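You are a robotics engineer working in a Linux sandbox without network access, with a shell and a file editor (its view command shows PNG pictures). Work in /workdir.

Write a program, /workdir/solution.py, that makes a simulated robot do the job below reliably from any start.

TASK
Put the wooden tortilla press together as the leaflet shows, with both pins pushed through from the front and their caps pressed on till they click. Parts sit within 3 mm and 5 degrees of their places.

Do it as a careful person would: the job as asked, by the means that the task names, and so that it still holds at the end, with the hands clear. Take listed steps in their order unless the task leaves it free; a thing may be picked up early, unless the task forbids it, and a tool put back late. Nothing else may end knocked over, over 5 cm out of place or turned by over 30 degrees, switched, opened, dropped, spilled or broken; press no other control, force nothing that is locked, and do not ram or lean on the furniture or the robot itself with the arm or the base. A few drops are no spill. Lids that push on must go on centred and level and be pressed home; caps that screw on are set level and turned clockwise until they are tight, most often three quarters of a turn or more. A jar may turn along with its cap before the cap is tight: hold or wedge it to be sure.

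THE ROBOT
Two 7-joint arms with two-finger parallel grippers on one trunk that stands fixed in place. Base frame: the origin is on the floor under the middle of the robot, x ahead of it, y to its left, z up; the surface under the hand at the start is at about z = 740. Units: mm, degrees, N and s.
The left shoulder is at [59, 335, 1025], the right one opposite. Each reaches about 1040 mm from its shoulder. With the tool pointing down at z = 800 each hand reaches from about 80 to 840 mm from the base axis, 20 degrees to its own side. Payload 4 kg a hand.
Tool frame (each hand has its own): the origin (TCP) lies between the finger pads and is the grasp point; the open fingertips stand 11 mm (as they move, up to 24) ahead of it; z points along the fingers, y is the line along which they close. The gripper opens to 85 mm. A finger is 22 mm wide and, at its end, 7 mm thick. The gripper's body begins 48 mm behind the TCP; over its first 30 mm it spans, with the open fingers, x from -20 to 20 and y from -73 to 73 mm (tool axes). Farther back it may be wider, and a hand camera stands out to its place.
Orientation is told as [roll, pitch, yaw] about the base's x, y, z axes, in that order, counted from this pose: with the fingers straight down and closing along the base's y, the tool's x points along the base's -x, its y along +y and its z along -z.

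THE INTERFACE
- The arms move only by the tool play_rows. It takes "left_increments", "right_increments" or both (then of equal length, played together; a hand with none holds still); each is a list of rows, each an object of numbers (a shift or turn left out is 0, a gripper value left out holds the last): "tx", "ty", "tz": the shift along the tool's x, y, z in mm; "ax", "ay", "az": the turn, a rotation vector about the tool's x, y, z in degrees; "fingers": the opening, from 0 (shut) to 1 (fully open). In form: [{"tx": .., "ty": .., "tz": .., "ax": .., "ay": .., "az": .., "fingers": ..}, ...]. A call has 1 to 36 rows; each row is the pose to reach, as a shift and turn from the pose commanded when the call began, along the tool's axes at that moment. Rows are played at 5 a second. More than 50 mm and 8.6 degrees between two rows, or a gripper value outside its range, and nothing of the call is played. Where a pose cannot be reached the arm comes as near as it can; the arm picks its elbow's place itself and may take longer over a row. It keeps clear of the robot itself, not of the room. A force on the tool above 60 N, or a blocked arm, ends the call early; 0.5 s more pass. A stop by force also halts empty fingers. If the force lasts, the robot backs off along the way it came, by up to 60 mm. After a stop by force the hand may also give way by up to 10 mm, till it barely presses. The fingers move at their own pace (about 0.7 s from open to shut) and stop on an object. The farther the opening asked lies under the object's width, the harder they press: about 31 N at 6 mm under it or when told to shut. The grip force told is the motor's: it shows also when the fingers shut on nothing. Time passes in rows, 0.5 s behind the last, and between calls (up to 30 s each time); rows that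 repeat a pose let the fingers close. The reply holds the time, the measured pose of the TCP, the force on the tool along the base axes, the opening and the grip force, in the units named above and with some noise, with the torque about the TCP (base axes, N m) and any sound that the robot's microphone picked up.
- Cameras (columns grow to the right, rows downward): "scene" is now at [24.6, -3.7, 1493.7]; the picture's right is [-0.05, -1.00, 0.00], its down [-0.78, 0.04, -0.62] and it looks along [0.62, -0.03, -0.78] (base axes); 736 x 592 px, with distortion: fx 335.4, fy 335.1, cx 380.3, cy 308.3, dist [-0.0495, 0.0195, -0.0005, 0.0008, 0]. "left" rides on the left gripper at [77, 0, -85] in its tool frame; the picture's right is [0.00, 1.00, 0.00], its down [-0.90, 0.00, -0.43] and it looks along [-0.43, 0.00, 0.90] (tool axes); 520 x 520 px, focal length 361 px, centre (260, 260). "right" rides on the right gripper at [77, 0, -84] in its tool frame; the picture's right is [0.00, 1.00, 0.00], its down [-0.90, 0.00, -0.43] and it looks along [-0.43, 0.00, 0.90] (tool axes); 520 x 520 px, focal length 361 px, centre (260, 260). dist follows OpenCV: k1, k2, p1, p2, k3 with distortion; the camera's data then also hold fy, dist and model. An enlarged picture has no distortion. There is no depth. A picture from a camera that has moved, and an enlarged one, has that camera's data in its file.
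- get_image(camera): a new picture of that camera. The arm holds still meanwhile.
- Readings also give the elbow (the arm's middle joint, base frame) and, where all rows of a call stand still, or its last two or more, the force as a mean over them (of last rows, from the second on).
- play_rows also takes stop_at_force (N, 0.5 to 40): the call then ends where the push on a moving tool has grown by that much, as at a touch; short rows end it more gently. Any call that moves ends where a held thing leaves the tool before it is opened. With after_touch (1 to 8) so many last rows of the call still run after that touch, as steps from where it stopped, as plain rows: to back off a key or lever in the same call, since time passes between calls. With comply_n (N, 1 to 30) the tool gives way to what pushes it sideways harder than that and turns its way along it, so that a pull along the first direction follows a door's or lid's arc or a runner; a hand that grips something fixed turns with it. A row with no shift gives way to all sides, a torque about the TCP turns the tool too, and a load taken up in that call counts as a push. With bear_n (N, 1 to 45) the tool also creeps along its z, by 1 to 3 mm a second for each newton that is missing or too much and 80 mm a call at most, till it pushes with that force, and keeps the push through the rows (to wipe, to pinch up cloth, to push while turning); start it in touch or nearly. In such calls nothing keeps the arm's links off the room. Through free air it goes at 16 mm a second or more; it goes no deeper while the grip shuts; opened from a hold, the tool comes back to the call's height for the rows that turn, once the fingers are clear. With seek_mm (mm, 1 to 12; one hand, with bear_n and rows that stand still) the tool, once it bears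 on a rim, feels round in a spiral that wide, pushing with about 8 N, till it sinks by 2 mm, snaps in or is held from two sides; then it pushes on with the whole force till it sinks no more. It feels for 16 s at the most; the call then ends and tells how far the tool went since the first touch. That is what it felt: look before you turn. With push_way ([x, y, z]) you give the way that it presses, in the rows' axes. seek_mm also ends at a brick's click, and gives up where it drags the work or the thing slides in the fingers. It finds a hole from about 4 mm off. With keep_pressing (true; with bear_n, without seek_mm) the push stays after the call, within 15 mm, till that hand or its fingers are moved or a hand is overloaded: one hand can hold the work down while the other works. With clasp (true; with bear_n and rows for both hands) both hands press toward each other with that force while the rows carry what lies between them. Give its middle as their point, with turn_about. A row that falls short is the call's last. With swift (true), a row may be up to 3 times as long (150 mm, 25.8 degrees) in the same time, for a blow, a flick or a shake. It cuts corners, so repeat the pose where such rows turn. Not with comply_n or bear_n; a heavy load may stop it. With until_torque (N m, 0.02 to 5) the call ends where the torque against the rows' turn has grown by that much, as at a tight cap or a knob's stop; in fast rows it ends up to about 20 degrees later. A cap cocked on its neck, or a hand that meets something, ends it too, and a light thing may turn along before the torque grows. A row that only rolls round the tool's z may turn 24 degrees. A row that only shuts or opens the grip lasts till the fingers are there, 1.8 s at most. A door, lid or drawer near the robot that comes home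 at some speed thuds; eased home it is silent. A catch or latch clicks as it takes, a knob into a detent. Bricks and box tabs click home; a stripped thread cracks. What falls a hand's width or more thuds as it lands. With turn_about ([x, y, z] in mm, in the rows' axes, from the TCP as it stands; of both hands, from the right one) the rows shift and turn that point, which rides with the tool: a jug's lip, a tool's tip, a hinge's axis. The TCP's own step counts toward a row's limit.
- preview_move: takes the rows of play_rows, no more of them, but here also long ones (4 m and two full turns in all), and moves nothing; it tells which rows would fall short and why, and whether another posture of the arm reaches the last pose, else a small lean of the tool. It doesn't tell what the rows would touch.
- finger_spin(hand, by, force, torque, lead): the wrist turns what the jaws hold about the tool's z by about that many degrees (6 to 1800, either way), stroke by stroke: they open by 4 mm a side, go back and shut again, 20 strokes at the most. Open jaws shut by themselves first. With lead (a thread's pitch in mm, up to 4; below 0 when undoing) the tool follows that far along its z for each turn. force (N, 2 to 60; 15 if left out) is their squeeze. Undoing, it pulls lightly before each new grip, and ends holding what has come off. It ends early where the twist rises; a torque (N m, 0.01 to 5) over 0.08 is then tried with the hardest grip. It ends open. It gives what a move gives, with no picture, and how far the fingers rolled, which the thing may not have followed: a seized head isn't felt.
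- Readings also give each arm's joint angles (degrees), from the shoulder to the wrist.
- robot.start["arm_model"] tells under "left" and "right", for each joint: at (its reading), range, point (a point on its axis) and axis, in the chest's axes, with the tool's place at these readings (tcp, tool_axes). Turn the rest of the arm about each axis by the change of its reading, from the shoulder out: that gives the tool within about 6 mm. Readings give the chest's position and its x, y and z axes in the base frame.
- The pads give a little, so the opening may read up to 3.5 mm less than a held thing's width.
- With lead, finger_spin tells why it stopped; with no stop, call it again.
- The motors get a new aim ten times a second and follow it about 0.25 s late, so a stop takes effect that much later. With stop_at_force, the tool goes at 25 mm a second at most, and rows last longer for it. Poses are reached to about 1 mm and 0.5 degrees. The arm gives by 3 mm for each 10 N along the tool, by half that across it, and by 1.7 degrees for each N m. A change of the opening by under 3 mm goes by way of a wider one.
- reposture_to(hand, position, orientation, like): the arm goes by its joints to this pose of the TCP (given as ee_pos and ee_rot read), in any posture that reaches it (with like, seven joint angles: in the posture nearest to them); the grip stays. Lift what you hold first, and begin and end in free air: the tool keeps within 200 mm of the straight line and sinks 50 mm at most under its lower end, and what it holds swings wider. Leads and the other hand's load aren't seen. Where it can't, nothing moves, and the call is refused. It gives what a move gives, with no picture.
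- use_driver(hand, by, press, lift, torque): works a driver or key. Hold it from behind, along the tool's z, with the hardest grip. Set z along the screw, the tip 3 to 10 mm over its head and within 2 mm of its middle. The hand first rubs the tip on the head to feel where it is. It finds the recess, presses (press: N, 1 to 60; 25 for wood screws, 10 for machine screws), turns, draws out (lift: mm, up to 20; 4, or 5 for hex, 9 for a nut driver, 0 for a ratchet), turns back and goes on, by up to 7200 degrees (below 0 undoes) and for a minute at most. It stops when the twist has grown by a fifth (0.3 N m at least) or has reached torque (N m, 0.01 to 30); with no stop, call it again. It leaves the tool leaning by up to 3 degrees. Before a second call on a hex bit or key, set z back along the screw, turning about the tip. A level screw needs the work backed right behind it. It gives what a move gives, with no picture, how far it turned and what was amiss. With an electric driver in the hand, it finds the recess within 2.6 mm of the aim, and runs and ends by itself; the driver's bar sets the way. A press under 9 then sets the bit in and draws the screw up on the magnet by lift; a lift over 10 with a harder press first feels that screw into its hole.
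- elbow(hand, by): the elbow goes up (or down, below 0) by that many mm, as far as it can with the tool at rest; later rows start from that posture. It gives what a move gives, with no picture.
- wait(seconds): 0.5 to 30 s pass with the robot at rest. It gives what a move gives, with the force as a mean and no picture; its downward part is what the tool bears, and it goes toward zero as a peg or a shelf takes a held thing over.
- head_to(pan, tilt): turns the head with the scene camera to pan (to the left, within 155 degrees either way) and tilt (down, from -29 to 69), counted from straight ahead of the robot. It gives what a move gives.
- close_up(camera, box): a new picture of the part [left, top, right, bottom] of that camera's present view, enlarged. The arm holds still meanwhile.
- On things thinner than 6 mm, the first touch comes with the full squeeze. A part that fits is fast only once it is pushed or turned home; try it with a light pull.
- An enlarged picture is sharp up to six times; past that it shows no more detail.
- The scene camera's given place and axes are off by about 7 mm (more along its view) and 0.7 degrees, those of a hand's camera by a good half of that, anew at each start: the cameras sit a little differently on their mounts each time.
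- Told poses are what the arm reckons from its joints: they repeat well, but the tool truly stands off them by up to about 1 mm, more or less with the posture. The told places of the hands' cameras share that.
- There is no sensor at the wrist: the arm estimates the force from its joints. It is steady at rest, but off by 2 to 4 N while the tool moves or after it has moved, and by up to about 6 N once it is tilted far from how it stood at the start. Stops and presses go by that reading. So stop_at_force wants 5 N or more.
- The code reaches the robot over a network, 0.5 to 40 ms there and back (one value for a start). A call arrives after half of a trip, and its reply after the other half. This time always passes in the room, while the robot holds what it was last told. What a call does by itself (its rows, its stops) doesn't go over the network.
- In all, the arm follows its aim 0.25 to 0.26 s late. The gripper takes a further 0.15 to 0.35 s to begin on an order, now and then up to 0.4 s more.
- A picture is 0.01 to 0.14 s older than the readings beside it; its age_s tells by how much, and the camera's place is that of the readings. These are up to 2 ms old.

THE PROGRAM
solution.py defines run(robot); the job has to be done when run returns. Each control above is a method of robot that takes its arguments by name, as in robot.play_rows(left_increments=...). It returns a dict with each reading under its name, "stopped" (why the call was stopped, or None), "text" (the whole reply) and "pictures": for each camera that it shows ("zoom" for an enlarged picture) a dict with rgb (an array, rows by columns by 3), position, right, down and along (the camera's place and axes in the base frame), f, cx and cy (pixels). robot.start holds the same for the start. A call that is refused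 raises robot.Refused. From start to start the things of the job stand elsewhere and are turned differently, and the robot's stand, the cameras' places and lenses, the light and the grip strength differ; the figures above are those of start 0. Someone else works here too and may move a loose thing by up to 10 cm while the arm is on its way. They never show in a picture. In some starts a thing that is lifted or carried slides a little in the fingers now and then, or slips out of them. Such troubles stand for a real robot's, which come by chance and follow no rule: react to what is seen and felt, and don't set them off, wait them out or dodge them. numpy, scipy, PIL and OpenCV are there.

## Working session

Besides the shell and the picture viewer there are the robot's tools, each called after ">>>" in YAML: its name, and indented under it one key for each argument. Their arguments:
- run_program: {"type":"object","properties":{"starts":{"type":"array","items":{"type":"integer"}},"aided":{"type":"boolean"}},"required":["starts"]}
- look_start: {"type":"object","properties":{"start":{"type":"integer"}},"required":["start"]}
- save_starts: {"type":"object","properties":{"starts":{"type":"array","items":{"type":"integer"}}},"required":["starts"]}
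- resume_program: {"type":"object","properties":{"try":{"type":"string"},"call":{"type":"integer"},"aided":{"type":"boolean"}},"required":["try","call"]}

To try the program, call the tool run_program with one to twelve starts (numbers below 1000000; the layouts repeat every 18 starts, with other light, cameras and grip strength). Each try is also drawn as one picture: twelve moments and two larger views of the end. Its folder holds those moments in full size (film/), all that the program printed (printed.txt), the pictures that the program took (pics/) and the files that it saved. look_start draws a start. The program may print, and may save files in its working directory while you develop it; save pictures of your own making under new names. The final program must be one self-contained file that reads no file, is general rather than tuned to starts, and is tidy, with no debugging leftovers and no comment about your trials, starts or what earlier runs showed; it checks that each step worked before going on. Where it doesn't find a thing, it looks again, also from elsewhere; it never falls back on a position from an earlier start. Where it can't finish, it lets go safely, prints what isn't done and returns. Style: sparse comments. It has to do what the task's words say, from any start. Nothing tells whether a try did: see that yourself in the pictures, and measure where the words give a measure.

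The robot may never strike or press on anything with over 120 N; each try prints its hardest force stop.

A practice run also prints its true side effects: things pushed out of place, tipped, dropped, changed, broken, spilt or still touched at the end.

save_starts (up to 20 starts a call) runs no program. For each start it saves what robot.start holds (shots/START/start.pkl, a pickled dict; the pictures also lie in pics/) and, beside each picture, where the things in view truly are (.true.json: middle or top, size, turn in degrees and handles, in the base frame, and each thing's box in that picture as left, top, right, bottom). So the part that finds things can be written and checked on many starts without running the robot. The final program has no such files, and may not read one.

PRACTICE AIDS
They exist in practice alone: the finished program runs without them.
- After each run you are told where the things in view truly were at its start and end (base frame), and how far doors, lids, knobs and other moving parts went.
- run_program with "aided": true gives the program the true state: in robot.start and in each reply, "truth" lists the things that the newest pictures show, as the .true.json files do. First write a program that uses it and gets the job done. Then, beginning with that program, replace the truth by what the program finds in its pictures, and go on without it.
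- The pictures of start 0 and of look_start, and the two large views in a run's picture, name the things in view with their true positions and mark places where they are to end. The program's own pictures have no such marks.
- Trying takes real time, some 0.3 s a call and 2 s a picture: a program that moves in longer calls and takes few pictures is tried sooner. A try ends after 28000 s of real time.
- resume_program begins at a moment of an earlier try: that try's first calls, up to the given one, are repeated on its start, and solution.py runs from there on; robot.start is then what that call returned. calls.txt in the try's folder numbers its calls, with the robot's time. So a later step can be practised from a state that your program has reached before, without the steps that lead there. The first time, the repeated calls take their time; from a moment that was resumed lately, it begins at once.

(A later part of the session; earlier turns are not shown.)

View /tmp/a.png

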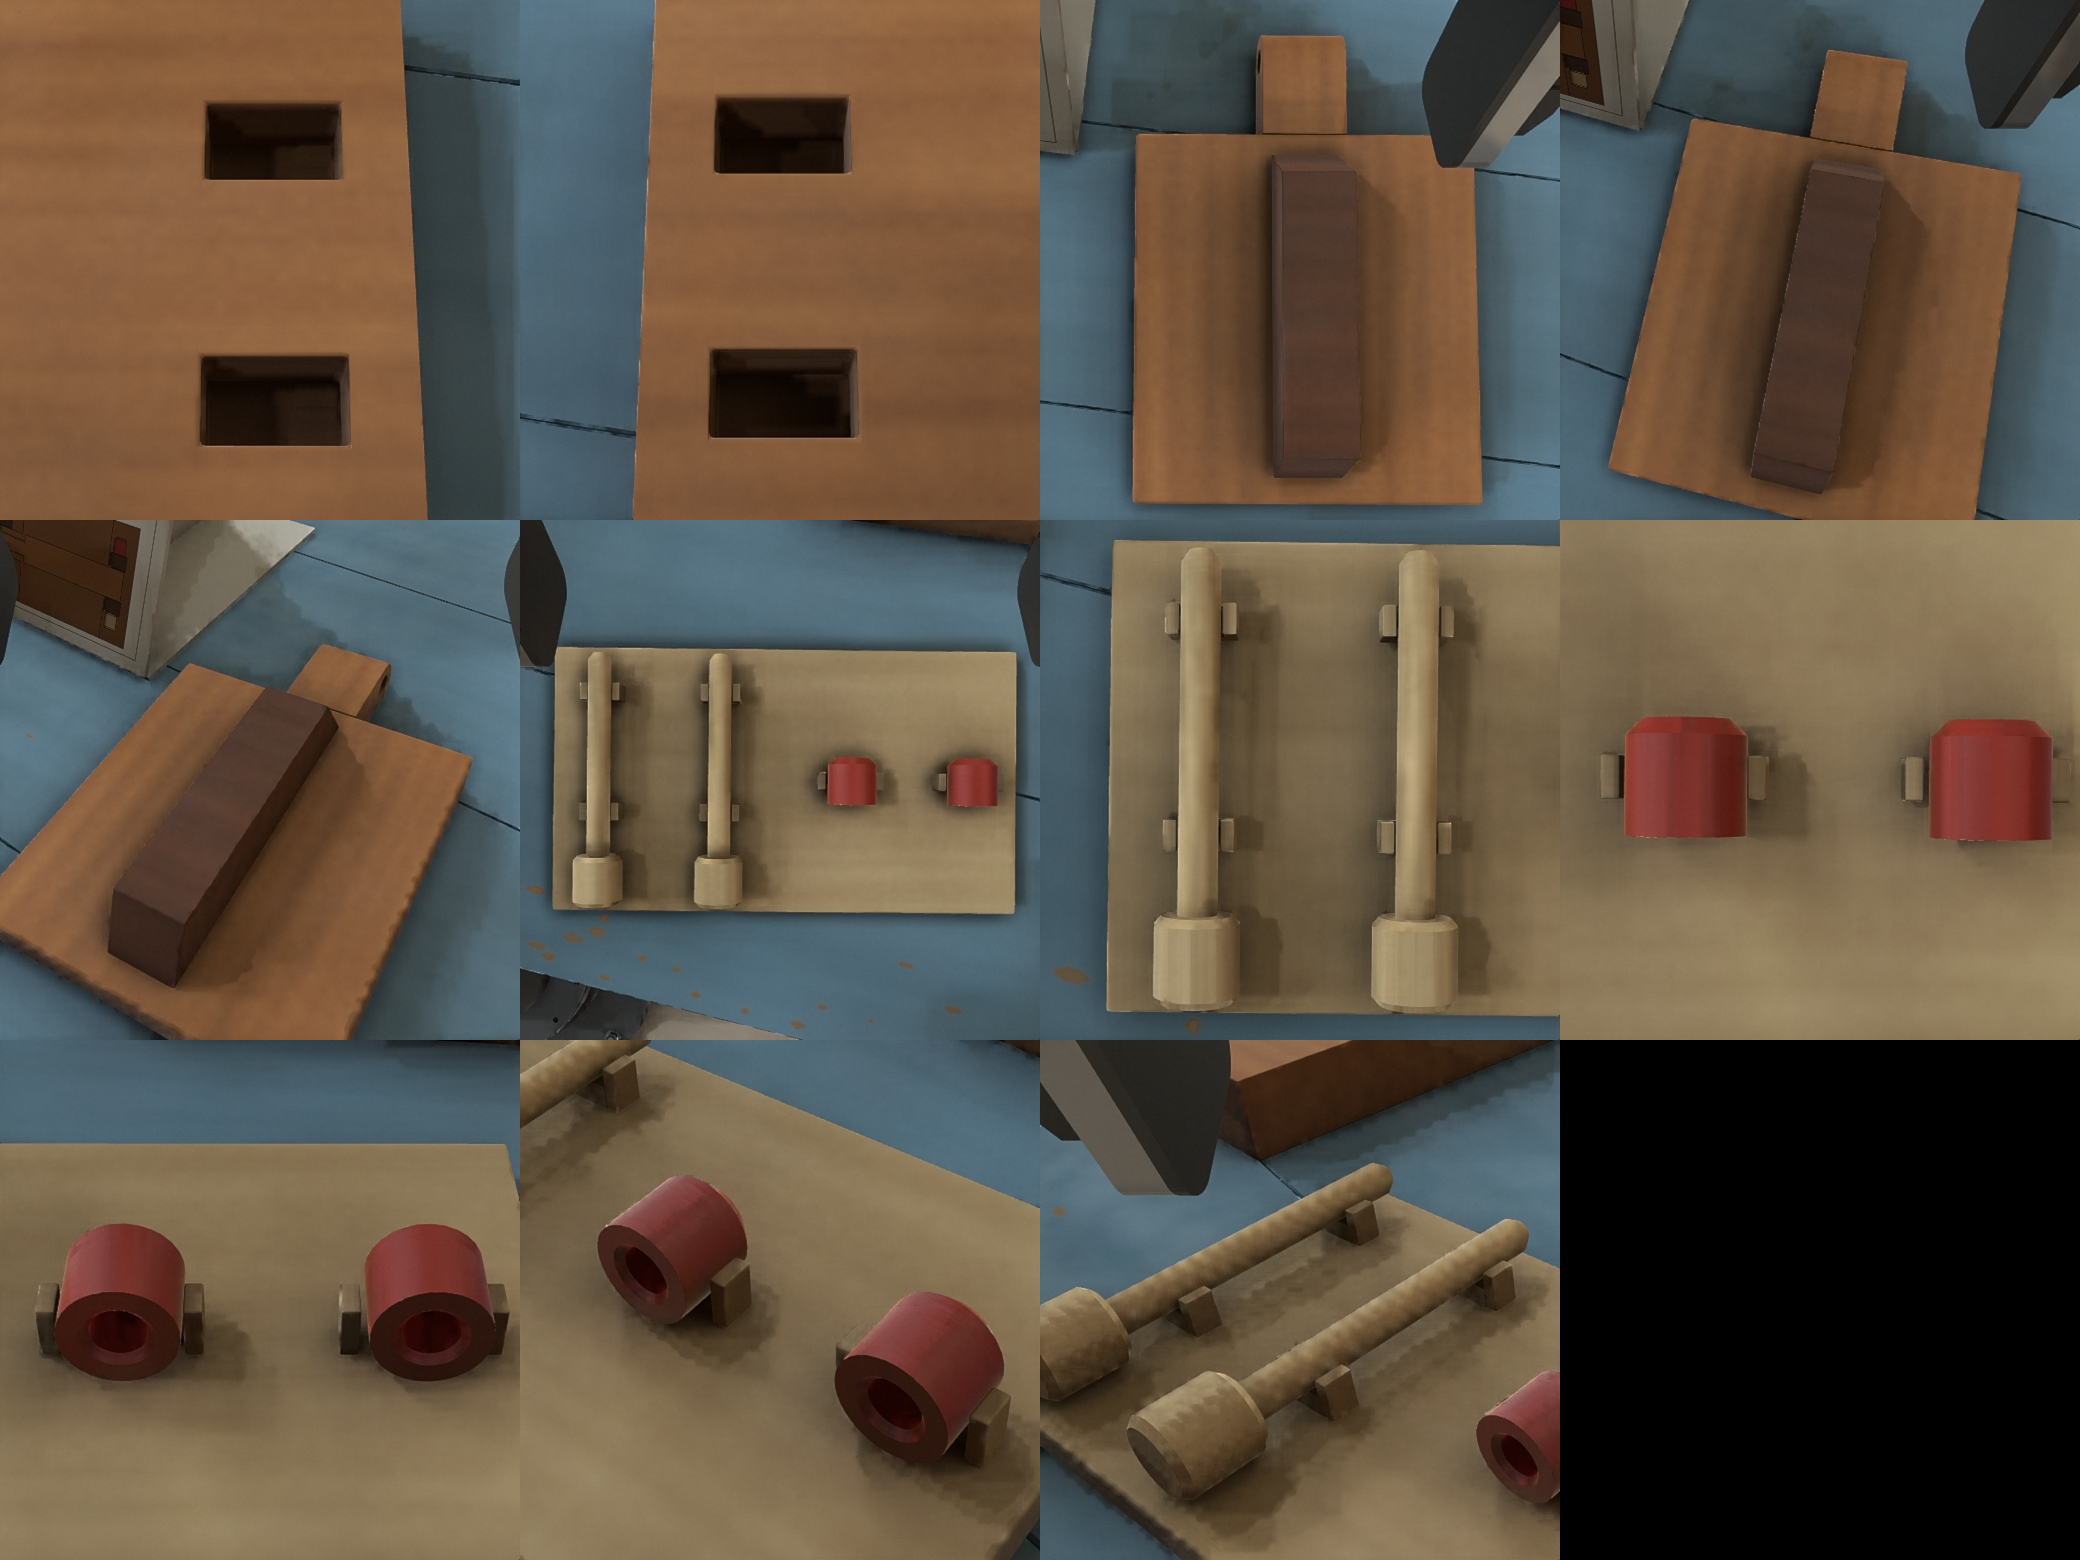

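View /tmp/b.png

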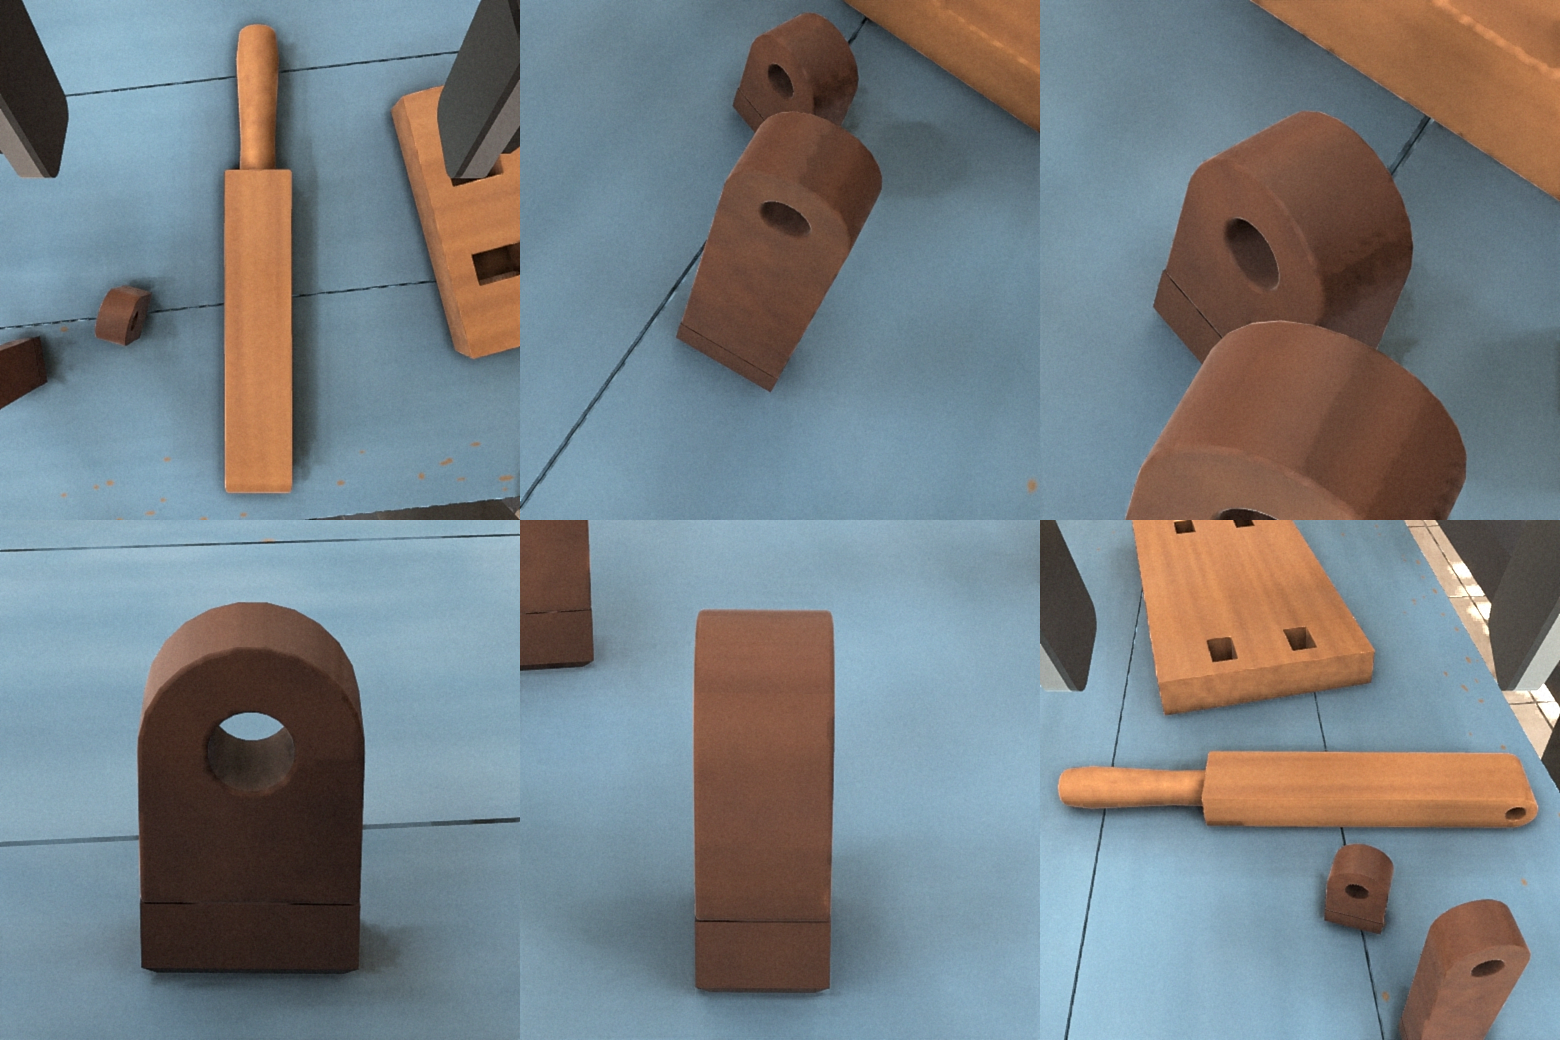

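```bash
cd /workdir; cat > dev/a_geo.py <<'EOF'
"""Assembles the wooden tortilla press: blocks, posts, lid, pin, cap, lever, pin, cap."""
import itertools

import cv2
import numpy as np
from scipy.spatial import ConvexHull
from scipy.spatial.transform import Rotation

HANDS = ("left", "right")
X, Y, Z = np.eye(3)


# ---------------------------------------------------------------- rigid motions

def shift(x=0.0, y=0.0, z=0.0):
    T = np.eye(4)
    T[:3, 3] = x, y, z
    return T


def turn(axis, degrees=1.0):
    T = np.eye(4)
    T[:3, :3] = Rotation.from_rotvec(np.radians(np.multiply(axis, degrees))).as_matrix()
    return T


def nudge(v):
    return shift(*v[:3]) @ turn(v[3:])


def inv(T):
    out = np.eye(4)
    out[:3, :3] = T[:3, :3].T
    out[:3, 3] = -T[:3, :3].T @ T[:3, 3]
    return out


def carry(T, points):
    return np.asarray(points, float) @ T[:3, :3].T + T[:3, 3]


def step_between(A, B):
    """Shift (mm) and rotation vector (degrees) from A to B, in A's axes."""
    D = inv(A) @ B
    return np.r_[D[:3, 3], np.degrees(Rotation.from_matrix(D[:3, :3]).as_rotvec())]


def apart(A, B):
    v = step_between(A, B)
    return np.linalg.norm(v[:3]), np.linalg.norm(v[3:])


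def heading(v):
    return np.degrees(np.arctan2(v[1], v[0]))


def unit(v):
    return v / np.maximum(np.linalg.norm(v, axis=-1, keepdims=True), 1e-12)


DOWN = turn(Y, 180)


# ---------------------------------------------------------------- shapes

class Solid:
    """A convex body with its faces and edges."""

    def __init__(self, points):
        self.points = np.asarray(points, float)
        hull = ConvexHull(self.points)
        self.planes = hull.equations[np.unique(hull.equations.round(4), axis=0, return_index=True)[1]]
        ends, normals = [], []
        for a, (corners, around) in enumerate(zip(hull.simplices, hull.neighbors)):
            for k, b in enumerate(around):
                na, nb = hull.equations[a, :3], hull.equations[b, :3]
                if a < b and na @ nb < 0.9999:
                    ends.append(self.points[np.delete(corners, k)])
                    normals.append((na, nb))
        self.ends, self.normals = np.array(ends), np.array(normals)
        self.sharp = (self.normals[:, 0] * self.normals[:, 1]).sum(1) < 0.5
        self.middle = (self.points.min(0) + self.points.max(0)) / 2
        self.radius = np.linalg.norm(self.points - self.middle, axis=1).max()

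    def gap(self, points):
        return (points @ self.planes[:, :3].T + self.planes[:, 3]).max(-1)

    def hides(self, points, eye, margin):
        start = points @ self.planes[:, :3].T + self.planes[:, 3] - margin
        rate = (eye - points) @ self.planes[:, :3].T
        t = -start / np.where(np.abs(rate) < 1e-9, 1e-9, rate)
        enter = np.where(rate < 0, t, 0).max(1)
        leave = np.where(rate >= 0, t, 1).min(1)
        return np.maximum(enter, 0) < leave


def along(ends, spacing):
    """Evenly spread points on segments, and the segment of each."""
    span = ends[:, 1] - ends[:, 0]
    count = np.maximum(1, np.round(np.linalg.norm(span, axis=1) / spacing)).astype(int)
    which = np.repeat(np.arange(len(ends)), count)
    t = (np.arange(len(which)) - np.repeat(np.cumsum(count) - count, count) + 0.5) / count[which]
    return ends[which, 0] + span[which] * t[:, None], which


class Shape:
    """A union of convex bodies; rims are outlines of holes, each with its face's normal."""

    def __init__(self, solids, rims=()):
        self.solids = [s if isinstance(s, Solid) else Solid(s) for s in solids]
        self.corners = np.vstack([s.points for s in self.solids])
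        ends = [s.ends for s in self.solids]
        normals = [s.normals for s in self.solids]
        sharp = [s.sharp for s in self.solids]
        for loop, normal in rims:
            ends.append(np.stack([loop, np.roll(loop, 1, 0)], 1))
            normals.append(np.tile(normal, (len(loop), 2, 1)))
            sharp.append(np.ones(len(loop), bool))
        self.ends, self.normals, self.sharp = np.vstack(ends), np.vstack(normals), np.hstack(sharp)
        self.middle = (self.corners.min(0) + self.corners.max(0)) / 2
        self.radius = np.linalg.norm(self.corners - self.middle, axis=1).max()
        wire = np.vstack([self.corners, along(np.vstack([s.ends for s in self.solids]), 4.0)[0]])
        self.wire = wire[np.unique((wire / 2.5).round(), axis=0, return_index=True)[1]]

    def gap(self, points):
        return np.min([s.gap(points) for s in self.solids], 0)


def box(x, y, z):
    return np.array(list(itertools.product(x, y, z)), float)


def circle(radius, start=0, stop=360, count=24):
    a = np.radians(np.linspace(start, stop, count, endpoint=stop - start < 360))
    return radius * np.c_[np.cos(a), np.sin(a)]


def slab(profile, *sides):
    """An (x, z) profile at each of these y."""
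    return np.array([(x, y, z) for x, z in profile for y in sides], float)


def lathe(profile):
    """An (x, radius) profile spun about x."""
    return np.array([(x, y, z) for x, r in profile for y, z in circle(r)], float)


def bore(half, radius):
    return [(slab(circle(radius), side * half), side * Y) for side in (-1, 1)]

EOF
cat > dev/b_parts.py <<'EOF'

# The parts, in mm. Bored parts have their origin in the bore, which runs along y.
MORTISE_X, MORTISE_Y = 114.0, 30.0
def make_base(mx=114.0, my=30.0, hx=15.5, hy=9.5):
    rims = [(np.array([(sx * mx + a * hx, sy * my + b * hy, 0) for a, b in ((1, 1), (1, -1), (-1, -1), (-1, 1))]), Z)
            for sx in (-1, 1) for sy in (-1, 1)]
    return Shape([box((-145, 145), (-80, 80), (-30, 0))], rims)
def make_block(foot=34.0, r=15.0, half=9.0, hole=5.75, ch=2.0):
    body = slab([*circle(r, 0, 180, 13), (-r, ch - foot), (r, ch - foot)], -half, half)
    return Shape([np.vstack([body, box((ch - r, r - ch), (ch - half, half - ch), (-foot,))])], bore(half, hole))
def make_lid(x0=40.0, x1=212.0, top=12.0, r=12.0, tw=20.0, a=50.0, b=62.0, c=190.0, d=200.0, rw=18.0, rt=41.0, hole=5.75):
    return Shape([box((x0, x1), (-80, 80), (-12, top)),
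                  slab([*circle(r, 90, 270, 13), (x0, -r), (x0, r)], -tw, tw),
                  slab([(a, top), (b, rt), (c, rt), (d, top)], -rw, rw)], bore(tw, hole))
def make_lever(x1=185.0, r=13.0, w=20.0, r0=10.0, r1=12.0, r2=9.0, hole=5.75):
    return Shape([slab([*circle(r, 90, 270, 13), (x1, -r), (x1, r)], -w, w),
                  lathe([(x1, r0), (250, r1), (266, r1 - 0.5), (272, r2)])], bore(w, hole))
def make_pin(head=22.0, r=11.0, ch=1.5, rs=5.0, L=92.0, tl=4.0, tr=2.5):
    return Shape([lathe([(-head, r - ch), (ch - head, r), (-ch, r), (0, r - ch)]), lathe([(0, rs), (L - tl, rs), (L, tr)])])
def make_cap(L=21.0, r=11.0, ch=3.0, cr=3.0, hole=6.5):
    return Shape([lathe([(0, r), (L - ch, r), (L, r - cr)])], [(lathe([(0, hole)]), -X)])
def make_rest(hx=62.5, hy=110.0, t=5.0):
    return Shape([box((-hx, hx), (-hy, hy), (0, t))])
EOF
cat > dev/c_vis.py <<'EOF'

# ---------------------------------------------------------------- fitting shapes to pictures

class View:
    """A picture; `told` is the camera's given pose, `mount` its measured correction."""

    def __init__(self, picture, camera, mount=None, tool=None, width=None):
        axes = np.array([picture[k] for k in ("right", "down", "along")], float).T
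        self.told = np.eye(4)
        self.told[:3, :3] = Rotation.from_matrix(axes).as_matrix()
        self.told[:3, 3] = picture["position"]
        self.camera, self.tool, self.width = camera, tool, width
        self.pose = self.told if mount is None else self.told @ mount
        self.focal = np.array([picture["f"], picture.get("fy") or picture["f"]], float)
        self.centre = np.array([picture["cx"], picture["cy"]], float) - 0.5
        self.dist = picture.get("dist")
        self.rgb = np.asarray(picture["rgb"])[..., :3]
        self.size = np.array(self.rgb.shape[1::-1])
        self._tones = None

    def tones(self):
        """Brightness and two colour ratios, all logarithmic; shadows hardly show in the ratios."""
        if self._tones is None:
            r, g, b = cv2.split(np.log(cv2.GaussianBlur(self.rgb.astype(np.float32), (0, 0), 0.7) + 12))
            self._tones = cv2.merge([0.2 * (r + g + b), r - b, 1.5 * (r - g)])
        return self._tones

    def project(self, points, pose=None):
        pose = self.pose if pose is None else pose
        p = (points - pose[:3, 3]) @ pose[:3, :3]
        uv = p[..., :2] / np.maximum(p[..., 2:], 5.0)
        if self.dist is not None:
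            r2 = np.minimum((uv * uv).sum(-1, keepdims=True), 2.5)
            uv = uv * (1 + self.dist[0] * r2 + self.dist[1] * r2 * r2)
        return uv * self.focal + self.centre

    def rays(self, pixels):
        raw = uv = (np.asarray(pixels, float) - self.centre) / self.focal
        if self.dist is not None:
            for _ in range(5):
                r2 = np.minimum((uv * uv).sum(-1, keepdims=True), 2.5)
                uv = raw / (1 + self.dist[0] * r2 + self.dist[1] * r2 * r2)
        return np.concatenate([uv, np.ones_like(uv[..., :1])], -1) @ self.pose[:3, :3].T

    def at_height(self, pixels, z):
        ray, eye = self.rays(pixels), self.pose[:3, 3]
        return eye + ray * ((z - eye[2]) / np.minimum(ray[..., 2:], -1e-3))

    def inside(self, pixels, border=0):
        return ((pixels >= border) & (pixels <= self.size - 1 - border)).all(-1)

    def pixels_per_mm(self, points):
        return self.focal[0] / np.maximum((points - self.pose[:3, 3]) @ self.pose[:3, 2], 20.0)


def hidden(points, eye, bodies, margin):
    out = np.zeros(len(points), bool)
    for shape, T in bodies:
        p, e = carry(inv(T), points), carry(inv(T), eye)
        way = unit(p - e)
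        for solid in shape.solids:
            near = np.linalg.norm(np.cross(solid.middle - e, way), axis=1) < solid.radius + margin + 1
            near &= ~out
            if near.any():
                out[near] = solid.hides(p[near], e, margin)
    return out


def outline(view, shape, T, others=(), screens=()):
    """Points of the shape's visible edges and their directions, in the shape's axes."""
    eye = carry(inv(T), view.pose[:3, 3])
    facing = (shape.normals * unit(eye - shape.ends.mean(1))[:, None]).sum(2)
    rim = (facing.max(1) > 0) & (facing.min(1) <= 0)
    ends = shape.ends[rim | (shape.sharp & (facing.min(1) > 0.12))]
    scale = view.pixels_per_mm(carry(T, shape.middle))
    points, which = along(ends, np.clip(7.0 / scale, shape.radius / 70, 6.0))
    ways = unit(ends[:, 1] - ends[:, 0])[which]
    world = carry(T, points)
    keep = view.inside(view.project(world), 4) & ((world - view.pose[:3, 3]) @ view.pose[:3, 2] > 15)
    keep &= np.linalg.norm(np.cross(ways, unit(eye - points)), axis=1) > 0.25
    points, ways, world = points[keep], ways[keep], world[keep]
    keep = ~hidden(world, view.pose[:3, 3], [(shape, T), *others], -0.25)
    keep &= ~hidden(world, view.pose[:3, 3], screens, 1.5)
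    return points[keep], ways[keep]


def edge_profiles(view, T, points, ways, reach):
    """Strength of the picture's edges across the outline, from -reach to reach pixels."""
    pixels = view.project(carry(T, points))
    tangent = unit(view.project(carry(T, points + 0.1 * ways)) - pixels)
    normal = tangent[:, ::-1] * (1, -1)
    offsets = np.arange(-reach - 2, reach + 3)
    tones = 0
    for side in (-2.4, -1.2, 0, 1.2, 2.4):
        at = ((pixels + side * tangent)[:, None] + offsets[:, None] * normal[:, None]).astype(np.float32)
        tones = tones + cv2.remap(view.tones(), at, None, cv2.INTER_LINEAR, borderMode=cv2.BORDER_REPLICATE) / 5
    return pixels, normal, np.linalg.norm(tones[:, 2:] - tones[:, :-2], axis=2)


def edge_matches(view, T, points, ways, reach_mm):
    scale = view.pixels_per_mm(carry(T, points))
    reach = np.maximum(reach_mm * scale, 2.0)
    most = int(min(np.ceil(reach.max()), 70))
    pixels, normal, power = edge_profiles(view, T, points, ways, most)
    before, mid, after = power[:, :-2], power[:, 1:-1], power[:, 2:]
    offsets = np.arange(-most, most + 1)
    peak = (mid >= before) & (mid > after) & (np.abs(offsets) <= reach[:, None])
    score = peak * np.minimum(mid, 0.3) * np.exp(-(offsets / reach[:, None]) ** 2)
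    n, k = np.arange(len(points)), score.argmax(1)
    a, b, c = before[n, k], mid[n, k], after[n, k]
    offset = offsets[k] + np.clip(0.5 * (a - c) / np.minimum(a - 2 * b + c, -1e-6), -0.5, 0.5)
    weight = np.clip((b - 0.025) / 0.1, 0, 1) * (score[n, k] > 0)
    return pixels + offset[:, None] * normal, normal, weight, scale


class Fit:
    """Moves shapes till their edges lie on those of the pictures.

    `layout(x)` gives, for each view, its camera pose and the (shape, pose) pairs to match;
    `spread` is how far each number of x is expected to lie from zero.
    """

    def __init__(self, views, layout, spread, others=(), screens=lambda view: (), start=None,
                 reaches=(6, 4, 3, 2, 1.4, 1, 0.7, 0.7)):
        self.views, self.layout, self.others, self.screens = views, layout, list(others), screens
        self.spread = np.asarray(spread, float)
        self.x = np.zeros(len(spread)) if start is None else np.array(start, float)
        self.doubt = self.spread.copy()
        for reach in reaches:
            self.improve(reach)
        self.grade()

    def match(self, reach):
        matches = []
        for i, (view, (pose, bodies)) in enumerate(zip(self.views, self.layout(self.x))):
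            view.pose = pose
            for j, (shape, T) in enumerate(bodies):
                points, ways = outline(view, shape, T, self.others + bodies[:j] + bodies[j + 1:], self.screens(view))
                if len(points):
                    matches.append((i, j, points, *edge_matches(view, T, points, ways, reach)))
        return matches

    def misses(self, x, matches):
        scene = self.layout(x)
        return np.hstack([((self.views[i].project(carry(scene[i][1][j][1], points), scene[i][0]) - found)
                           * normal).sum(1) / scale for i, j, points, found, normal, _, scale in matches])

    def improve(self, reach):
        matches = self.match(reach)
        if not matches:
            return
        sure = np.hstack([m[5] for m in matches])
        pixel = 1 / np.hstack([m[6] for m in matches])
        miss = self.misses(self.x, matches)
        slope = np.stack([self.misses(self.x + 0.01 * e, matches) - miss for e in np.eye(len(self.x))], 1) * 100
        step = np.zeros(len(self.x))
        for soft in (0.6, 0.4, 0.3, 0.25):
            weight = sure / (1 + ((miss + slope @ step) / np.maximum(soft * reach, 0.5 * pixel)) ** 2) ** 2
            weight /= 1 + 4 * pixel ** 2
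            normal = slope.T @ (slope * weight[:, None]) + np.diag(self.spread ** -2)
            step = -np.linalg.solve(normal, slope.T @ (weight * miss) + self.x / self.spread ** 2)
        self.x = self.x + step
        self.doubt = np.sqrt(np.diag(np.linalg.inv(normal)))

    def grade(self):
        """Per body, the number of its outline points and the share of them that lie on an edge."""
        matches = self.match(1.2)
        self.count, self.share = np.zeros(12), np.zeros(12)
        for m in matches:
            on = np.abs(self.misses(self.x, [m])) < np.maximum(0.5, 1.0 / m[6])
            self.count[m[1]] += len(on)
            self.share[m[1]] += (on * np.minimum(1, 2 * m[5])).sum()
        self.quality = self.share.sum() / max(self.count.sum(), 25)
        self.share /= np.maximum(self.count, 1)

EOF
cat > dev/tools.py <<'EOF'
import pickle, sys, numpy as np, cv2
from PIL import Image
def grid(z,n):
    h=max(a.shape[0] for a in z); w=max(a.shape[1] for a in z)
    z=[np.pad(a,((0,h-a.shape[0]),(0,w-a.shape[1]),(0,0))) for a in z]
    z=z+[z[0]*0]*(-len(z)%n)
    return np.vstack([np.hstack(z[i:i+n]) for i in range(0,len(z),n)])
def save(z,n,path='/tmp/a.png',scale=1):
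    g=grid(z,n)
    if scale!=1: g=cv2.resize(g,None,fx=scale,fy=scale,interpolation=cv2.INTER_AREA)
    Image.fromarray(g).save(path)
def draw(G,view,bodies,others=(),screens=(),im=None,col=(0,255,0)):
    im=view.rgb.copy() if im is None else im
    for j,(s,T) in enumerate(bodies):
        p,w=G['outline'](view,s,T,list(others)+bodies[:j]+bodies[j+1:],screens)
        for u,v in view.project(G['carry'](T,p)):
            cv2.circle(im,(int(round(u*16)),int(round(v*16))),14,col,-1,cv2.LINE_AA,4)
    return im
EOF
cat > dev/meas1.py <<'EOF'
import sys; sys.path.insert(0,'dev')
from tools import *
for f in ('a_geo','b_parts','c_vis'): exec(open(f'dev/{f}.py').read())
np.set_printoptions(precision=2,suppress=True,linewidth=200)
L=pickle.load(open('runs/004_start3/log.pkl','rb'))
V=[View(l['pic'],l['cam']) for l in L]
print({k:v for k,v in L[3]['pic'].items() if k!='rgb'})
from scipy.spatial.transform import Rotation as Rot
for l,v in zip(L[:6],V):
    T=np.eye(4);T[:3,:3]=l['pose'][1];T[:3,3]=l['pose'][0]; print((inv(T)@v.told)[:3].ravel())
base=make_base(); B0=shift(450,-22,770)@turn(Z,-81)
vs=V[:5]
def lay(x):
    m=nudge(x[:6]); B=B0@nudge([*x[6:9],0,0,x[9]])
    return [(v.told@m,[(base,B)]) for v in vs]
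import time; t=time.time()
F=Fit(vs,lay,[4,4,4,.5,.5,.5,5,5,3,3],reaches=(10,8,6,4,3,2,1.4,1,.7,.7))
print(F.x,F.doubt,F.quality,time.time()-t)
x0=F.x.copy()
def lay2(x):
    m=nudge(x[:6]); B=B0@nudge([*x[6:9],0,0,x[9]])
    return [(v.told@m@nudge(x[10+6*i:16+6*i]),[(base,B)]) for i,v in enumerate(vs)]
F=Fit(vs,lay2,[4,4,4,.5,.5,.5,5,5,3,3]+[.4,.4,.4,.05,.05,.05]*5,start=np.r_[x0,np.zeros(30)],reaches=(2,1.4,1,.7,.7))
print(F.x[:10],F.doubt[:10],F.quality); print(F.x[10:].reshape(-1,6))
save([draw(globals(),v,b) for v,(p,b) in zip(vs,lay2(F.x))],3)
EOF
python3 dev/meas1.py
```

```text
{'position': array([ 383.4, -147.6, 1004.3]), 'right': array([-0.16,  0.99,  0.  ]), 'down': array([0.93, 0.15, 0.34]), 'along': array([ 0.34,  0.06, -0.94]), 'f': 1085.3, 'cx': 267.5, 'cy': 261.5, 'age_s': 0.039}
[  0.    -0.9   -0.43  76.79   1.     0.    -0.    -0.32   0.    -0.43   0.9  -84.58]
[  0.    -0.9   -0.43  77.4    1.     0.     0.    -0.23  -0.    -0.43   0.9  -85.13]
[  0.    -0.9   -0.43  76.73   1.     0.    -0.    -0.56   0.    -0.43   0.9  -84.58]
[  0.    -0.9   -0.43  76.88   1.     0.    -0.    -0.39   0.    -0.43   0.9  -84.84]
[  0.    -0.9   -0.43  77.12   1.     0.     0.    -0.36  -0.    -0.43   0.9  -84.92]
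[  0.    -0.9   -0.43  77.04   1.     0.    -0.    -0.15   0.    -0.43   0.9  -84.99]
[ 2.82 -0.14 12.74 -0.23 -0.24  0.19  1.45 -0.53  0.42 -0.24] [0.48 0.53 0.43 0.08 0.08 0.09 0.17 0.2  0.36 0.08] 0.8569723207157245 0.135545015335083
[ 1.96  0.47 12.3  -0.2  -0.1   0.17  1.36 -0.34  1.11 -0.2 ] [0.87 1.07 1.07 0.14 0.13 0.17 0.5  0.5  1.13 0.17] 0.9175347222222222
[[ 0.07 -0.16  0.03  0.01  0.01  0.  ]
 [-0.04  0.06  0.04 -0.01 -0.01 -0.  ]
 [-0.01  0.16  0.05 -0.01 -0.    0.  ]
 [ 0.24  0.04 -0.   -0.    0.02 -0.  ]
 [-0.24 -0.09  0.01  0.01 -0.02 -0.  ]]
```

View /tmp/a.png

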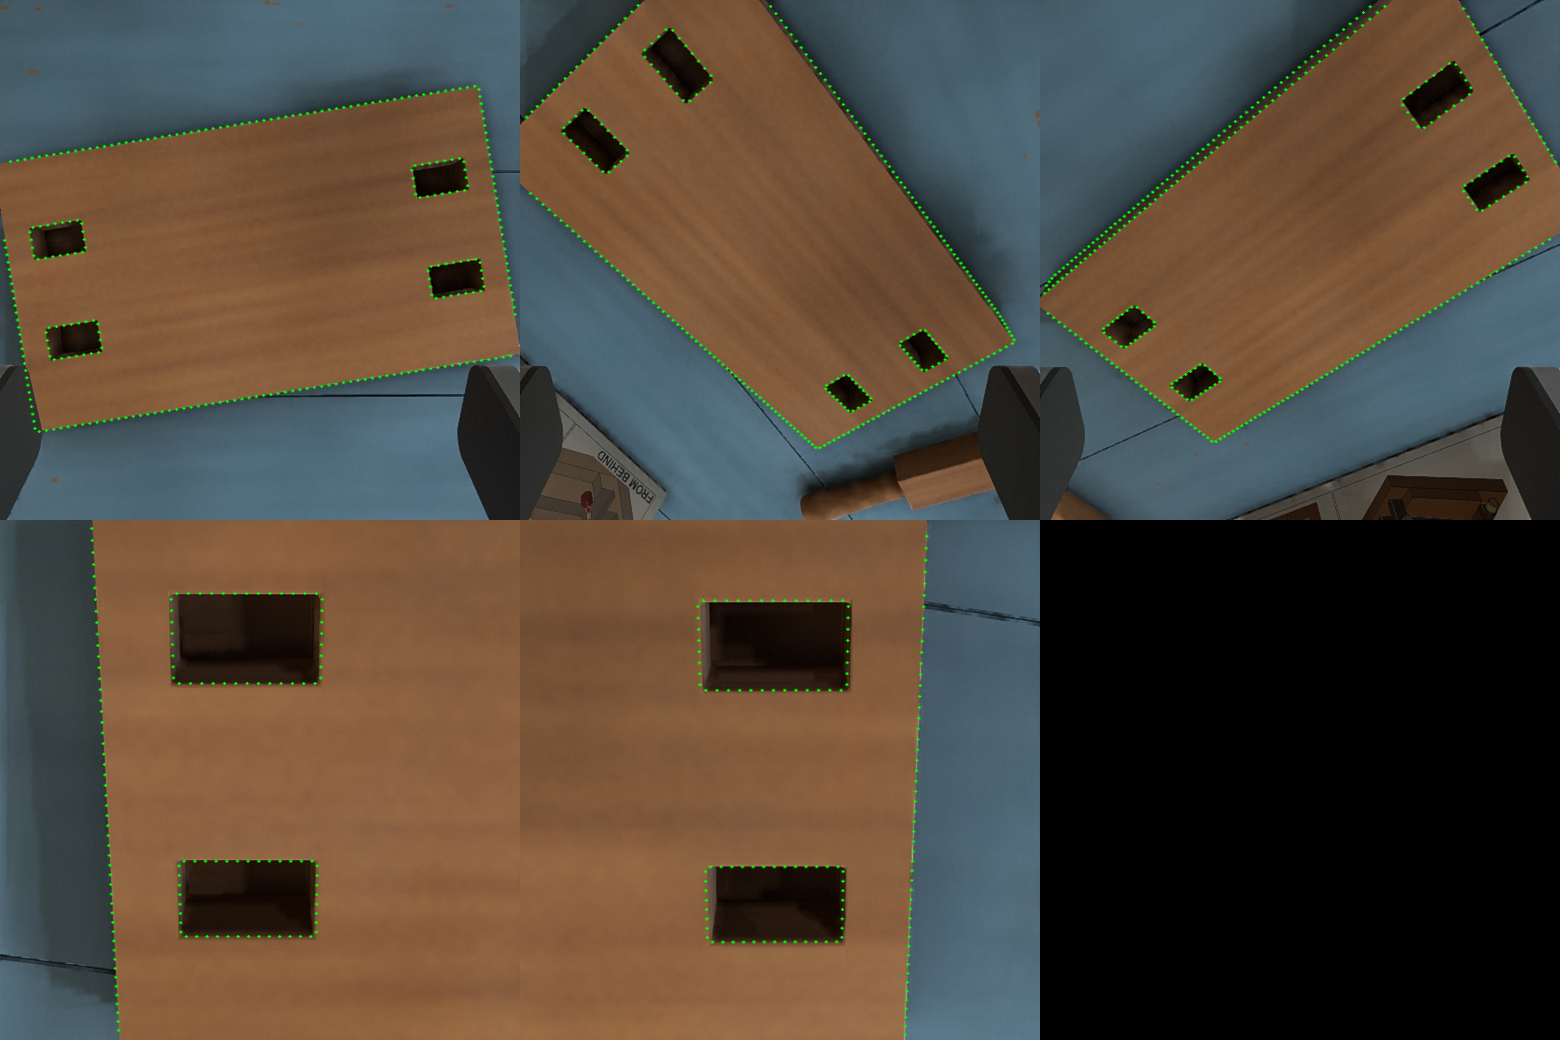

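```bash
cd /workdir; cat > dev/d_kin.py <<'EOF'

# ---------------------------------------------------------------- arm postures

def spin(axes, angles):
    """Rotation matrices for arrays of unit axes and angles in radians."""
    return Rotation.from_rotvec(axes * angles[:, None]).as_matrix()


class Arm:
    """Kinematics of one arm: a shoulder, an elbow and a wrist of three joints."""

    def __init__(self, model, chest, side):
        self.side = side
        self.at = np.array(model["at"], float)
        self.range = np.array(model["range"], float)
        self.points = carry(chest, model["point"])
        self.axes = unit(np.array(model["axis"], float) @ chest[:3, :3].T)
        tool = shift(*model["tcp"])
        tool[:3, :3] = Rotation.from_matrix(np.array(model["tool_axes"], float).T).as_matrix()
        self.tool = chest @ tool
        (straight,), (points,), (axes,) = self.forward(np.zeros((1, 7)))
        self.signs = np.sign([axes[i, 1 if i % 2 else 2] for i in range(7)])
        self.straight = straight[:3, :3]
        self.shoulder = points[1]
        self.upper, self.fore = points[3, 2] - points[1, 2], points[5, 2] - points[3, 2]
        self.hand = straight[2, 3] - points[5, 2]

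    def forward(self, q):
        """Tool poses, joint points and joint axes for rows of joint angles."""
        R, p = np.tile(np.eye(3), (len(q), 1, 1)), np.zeros((len(q), 3))
        points, axes = np.zeros((2, len(q), 7, 3))
        for i in range(7):
            points[:, i], axes[:, i] = R @ self.points[i] + p, R @ self.axes[i]
            R = R @ spin(self.axes[i], np.radians(q[:, i] - self.at[i]))
            p = points[:, i] - R @ self.points[i]
        T = np.tile(np.eye(4), (len(q), 1, 1))
        T[:, :3, :3], T[:, :3, 3] = R @ self.tool[:3, :3], R @ self.tool[:3, 3] + p
        return T, points, axes

    def settle(self, q, goal, rounds=3):
        """The nearest postures that reach the goal, and how far each misses it."""
        for left in range(rounds, -1, -1):
            T, points, axes = self.forward(q)
            twist = Rotation.from_matrix(goal[:3, :3] @ T[:, :3, :3].transpose(0, 2, 1)).as_rotvec()
            miss = np.c_[goal[:3, 3] - T[:, :3, 3], 300 * twist]
            if not left:
                return q, np.linalg.norm(miss, axis=1)
            J = np.concatenate([np.cross(axes, T[:, None, :3, 3] - points), 300 * axes], 2)
            gain = np.linalg.solve(J.transpose(0, 2, 1) @ J + 100 * np.eye(6), miss[..., None])
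            q = q + np.degrees(J @ gain)[..., 0]

    def follow(self, q, poses):
        """Postures along a chain of poses, or None where a joint comes to its end."""
        chain = []
        for T in poses:
            (q,), (miss,) = self.settle(q[None], T, 2)
            if miss > 4 or self.room(q).min() < 2:
                return None
            chain.append(q)
        return np.array(chain)

    def room(self, q):
        return np.minimum(q - self.range[:, 0], self.range[:, 1] - q)

    def postures(self, goal):
        """Postures that about reach the goal, with the elbow at various places."""
        wrist = goal[:3, 3] - self.hand * goal[:3, 2]
        span = np.linalg.norm(wrist - self.shoulder)
        if not abs(self.upper - self.fore) + 20 < span < self.upper + self.fore - 2:
            return np.zeros((0, 7))
        way = (wrist - self.shoulder) / span
        out = (span ** 2 + self.upper ** 2 - self.fore ** 2) / (2 * span)
        up = unit(Z - way * way[2])
        swing = np.radians(np.arange(-96, 97, 12.0))[:, None]
        elbow = out * way + np.sqrt(self.upper ** 2 - out ** 2) * (np.cos(swing) * up + np.sin(swing) * np.cross(way, up))
        a, R = np.zeros((len(swing), 7)), np.eye(3)[None]
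        for i, link in ((0, elbow), (2, span * way - elbow), (4, goal[None, :3, 2])):
            v = (R.transpose(0, 2, 1) @ unit(link)[..., None])[..., 0]
            a[:, i], a[:, i + 1] = np.arctan2(v[:, 1], v[:, 0]), np.arccos(np.clip(v[:, 2], -1, 1))
            R = R @ spin(Z, a[:, i]) @ spin(Y, a[:, i + 1])
        rest = R.transpose(0, 2, 1) @ goal[:3, :3] @ self.straight.T
        a[:, 6] = np.arctan2(rest[:, 1, 0], rest[:, 0, 0])
        for i in (0, 2, 4):
            flipped = a.copy()
            flipped[:, [i, i + 2]] += np.pi
            flipped[:, i + 1] *= -1
            a = np.vstack([a, flipped])
        q = (np.degrees(a) * self.signs + 180) % 360 - 180
        return q[self.room(q).min(1) > 3]

    def strain(self, q):
        """How awkward postures are: joints near their ends, singular, or an elbow low or inward."""
        elbow = self.forward(q)[1][:, 3]
        cost = (np.clip(1 - self.room(q) / (30, 25, 30, 14, 30, 16, 30), 0, 1) ** 2).sum(1) * 3
        cost += 2 * np.clip(1 - np.abs(q[:, 5]) / 30, 0, 1) ** 2 + 2 * np.clip(1 - q[:, 3] / 30, 0, 1) ** 2
        cost += (np.maximum(0, 1330 - elbow[:, 2]) / 250) ** 2
        cost += (np.maximum(0, 300 - self.side * elbow[:, 1]) / 150) ** 2
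        cost += (np.maximum(0, self.side * elbow[:, 1] - 560) / 200) ** 2
        return cost + 0.6 * (q[:, 1] < 0) + 0.6 * (q[:, 5] < 0) + 0.3 * (np.abs(q[:, [2, 4]]) / 120).sum(1)

EOF
cat > dev/t_kin.py <<'EOF'
import sys; sys.path.insert(0,'dev')
from tools import *
for f in ('a_geo','b_parts','c_vis','d_kin'): exec(open(f'dev/{f}.py').read())
np.set_printoptions(precision=1,suppress=True,linewidth=200)
d=pickle.load(open('shots/0/start.pkl','rb'))
import time
for h,s in (('left',1),('right',-1)):
    A=Arm(d['arm_model'][h],shift(*d['chest position']),s)
    T,p,a=A.forward(np.zeros((1,7)))
    print(T[0],p[0],a[0],A.signs,A.upper,A.fore,A.hand)
    T=A.forward(A.at[None])[0][0]; print(T)
    t=time.time(); q=A.postures(T); c=A.strain(q); print(time.time()-t)
    q2,m=A.settle(q,T,0); print(len(q),m.max())
    q2,m=A.settle(q,T,3); print(m.max(), np.abs(q2-q).max())
    print(np.c_[q2,c][np.argsort(c)[:4]])
A=Arm(d['arm_model']['left'],shift(*d['chest position']),1)
for x,y in [(280,120),(300,400),(450,0),(600,-100),(750,-200),(830,340),(850,0),(400,590),(500,-400)]:
    row=[]
    for yaw in range(-180,180,30):
        q=A.postures(shift(x,y,800)@turn(Z,yaw)@DOWN)
        row.append(A.strain(q).min() if len(q) else 99)
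    print(x,y,np.array(row))
EOF
python3 dev/t_kin.py
```

```text
[[  -1.     0.    -0.    60. ]
 [  -0.    -1.     0.   328.8]
 [  -0.     0.     1.  2069.2]
 [   0.     0.     0.     1. ]] [[  60.   330.1  896.2]
 [  60.   335.5 1024.6]
 [  60.   341.8 1235. ]
 [  60.   335.4 1445.3]
 [  59.9  329.1 1653.7]
 [  59.9  328.9 1759.7]
 [  59.9  328.7 1927.2]] [[ 0.  0. -1.]
 [-0.  1.  0.]
 [-0. -0.  1.]
 [-0.  1. -0.]
 [-0.  0.  1.]
 [-0.  1. -0.]
 [-0.  0.  1.]] [-1.  1.  1.  1.  1.  1.  1.] 420.74311399296994 314.37665236925295 309.500143174831
[[  -1.     0.     0.   414.7]
 [   0.     1.    -0.   199.1]
 [  -0.    -0.    -1.  1072.7]
 [   0.     0.     0.     1. ]]
0.0008852481842041016
53 28.260870605296464
8.55299978259696e-05 5.620191660736879
[[-14.5  13.6 -43.9  90.    9.5  80.1 149.8   0.2]
 [-28.3  20.4 -67.3  89.7  19.   82.5 139.8   0.2]
 [-32.4  27.4 -80.6  89.6  27.1  86.  131.    0.3]
 [-32.9  34.4 -90.4  89.6  34.4  90.5 122.8   0.3]]
[[  -1.     0.     0.    59.9]
 [  -0.    -1.    -0.  -328.7]
 [   0.    -0.     1.  2069.1]
 [   0.     0.     0.     1. ]] [[  60.  -329.9  896.2]
 [  60.  -335.3 1024.6]
 [  60.  -341.6 1235. ]
 [  60.  -335.3 1445.3]
 [  60.  -328.9 1653.7]
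 [  59.9 -328.8 1759.6]
 [  59.9 -328.7 1927.1]] [[ 0.  0.  1.]
 [-0.  1.  0.]
 [ 0.  0. -1.]
 [-0.  1.  0.]
 [-0.  0. -1.]
 [-0.  1.  0.]
 [-0.  0. -1.]] [ 1.  1. -1.  1. -1.  1. -1.] 420.7255564939089 314.3231173037361 309.5001085205447
[[  -1.    -0.     0.   436.4]
 [  -0.     1.     0.  -144.8]
 [  -0.     0.    -1.  1064.8]
 [   0.     0.     0.     1. ]]
0.0007419586181640625
51 28.466776144582496
3.4555628187771167e-05 4.617573026318809
[[  3.   18.  -32.   84.3   9.6  80.4 144.8   0.1]
 [-10.9  23.5 -55.3  83.9  19.3  82.6 135.5   0.2]
 [ 26.2  15.2   0.2  85.2  -0.1  79.6 154.2   0.2]
 [-17.2  30.  -71.   83.7  28.2  86.2 127.    0.2]]
280 120 [0.2 0.2 0.3 0.6 0.2 0.2 0.2 0.2 0.2 0.2 0.2 0.2]
300 400 [1.9 1.9 1.9 1.9 2.  2.  1.9 1.9 1.9 1.9 1.9 1.9]
450 0 [0.3 0.3 0.3 0.7 0.7 0.3 0.3 0.3 0.3 0.3 0.3 0.3]
600 -100 [1.7 1.7 1.7 1.7 2.5 1.9 1.7 1.7 1.7 1.7 1.7 1.7]
750 -200 [99 99 99 99 99 99 99 99 99 99 99 99]
830 340 [99 99 99 99 99 99 99 99 99 99 99 99]
850 0 [99 99 99 99 99 99 99 99 99 99 99 99]
400 590 [0.  0.  0.  0.  0.  0.  0.  0.2 0.1 0.  0.  0. ]
500 -400 [99 99 99 99 99 99 99 99 99 99 99 99]
```

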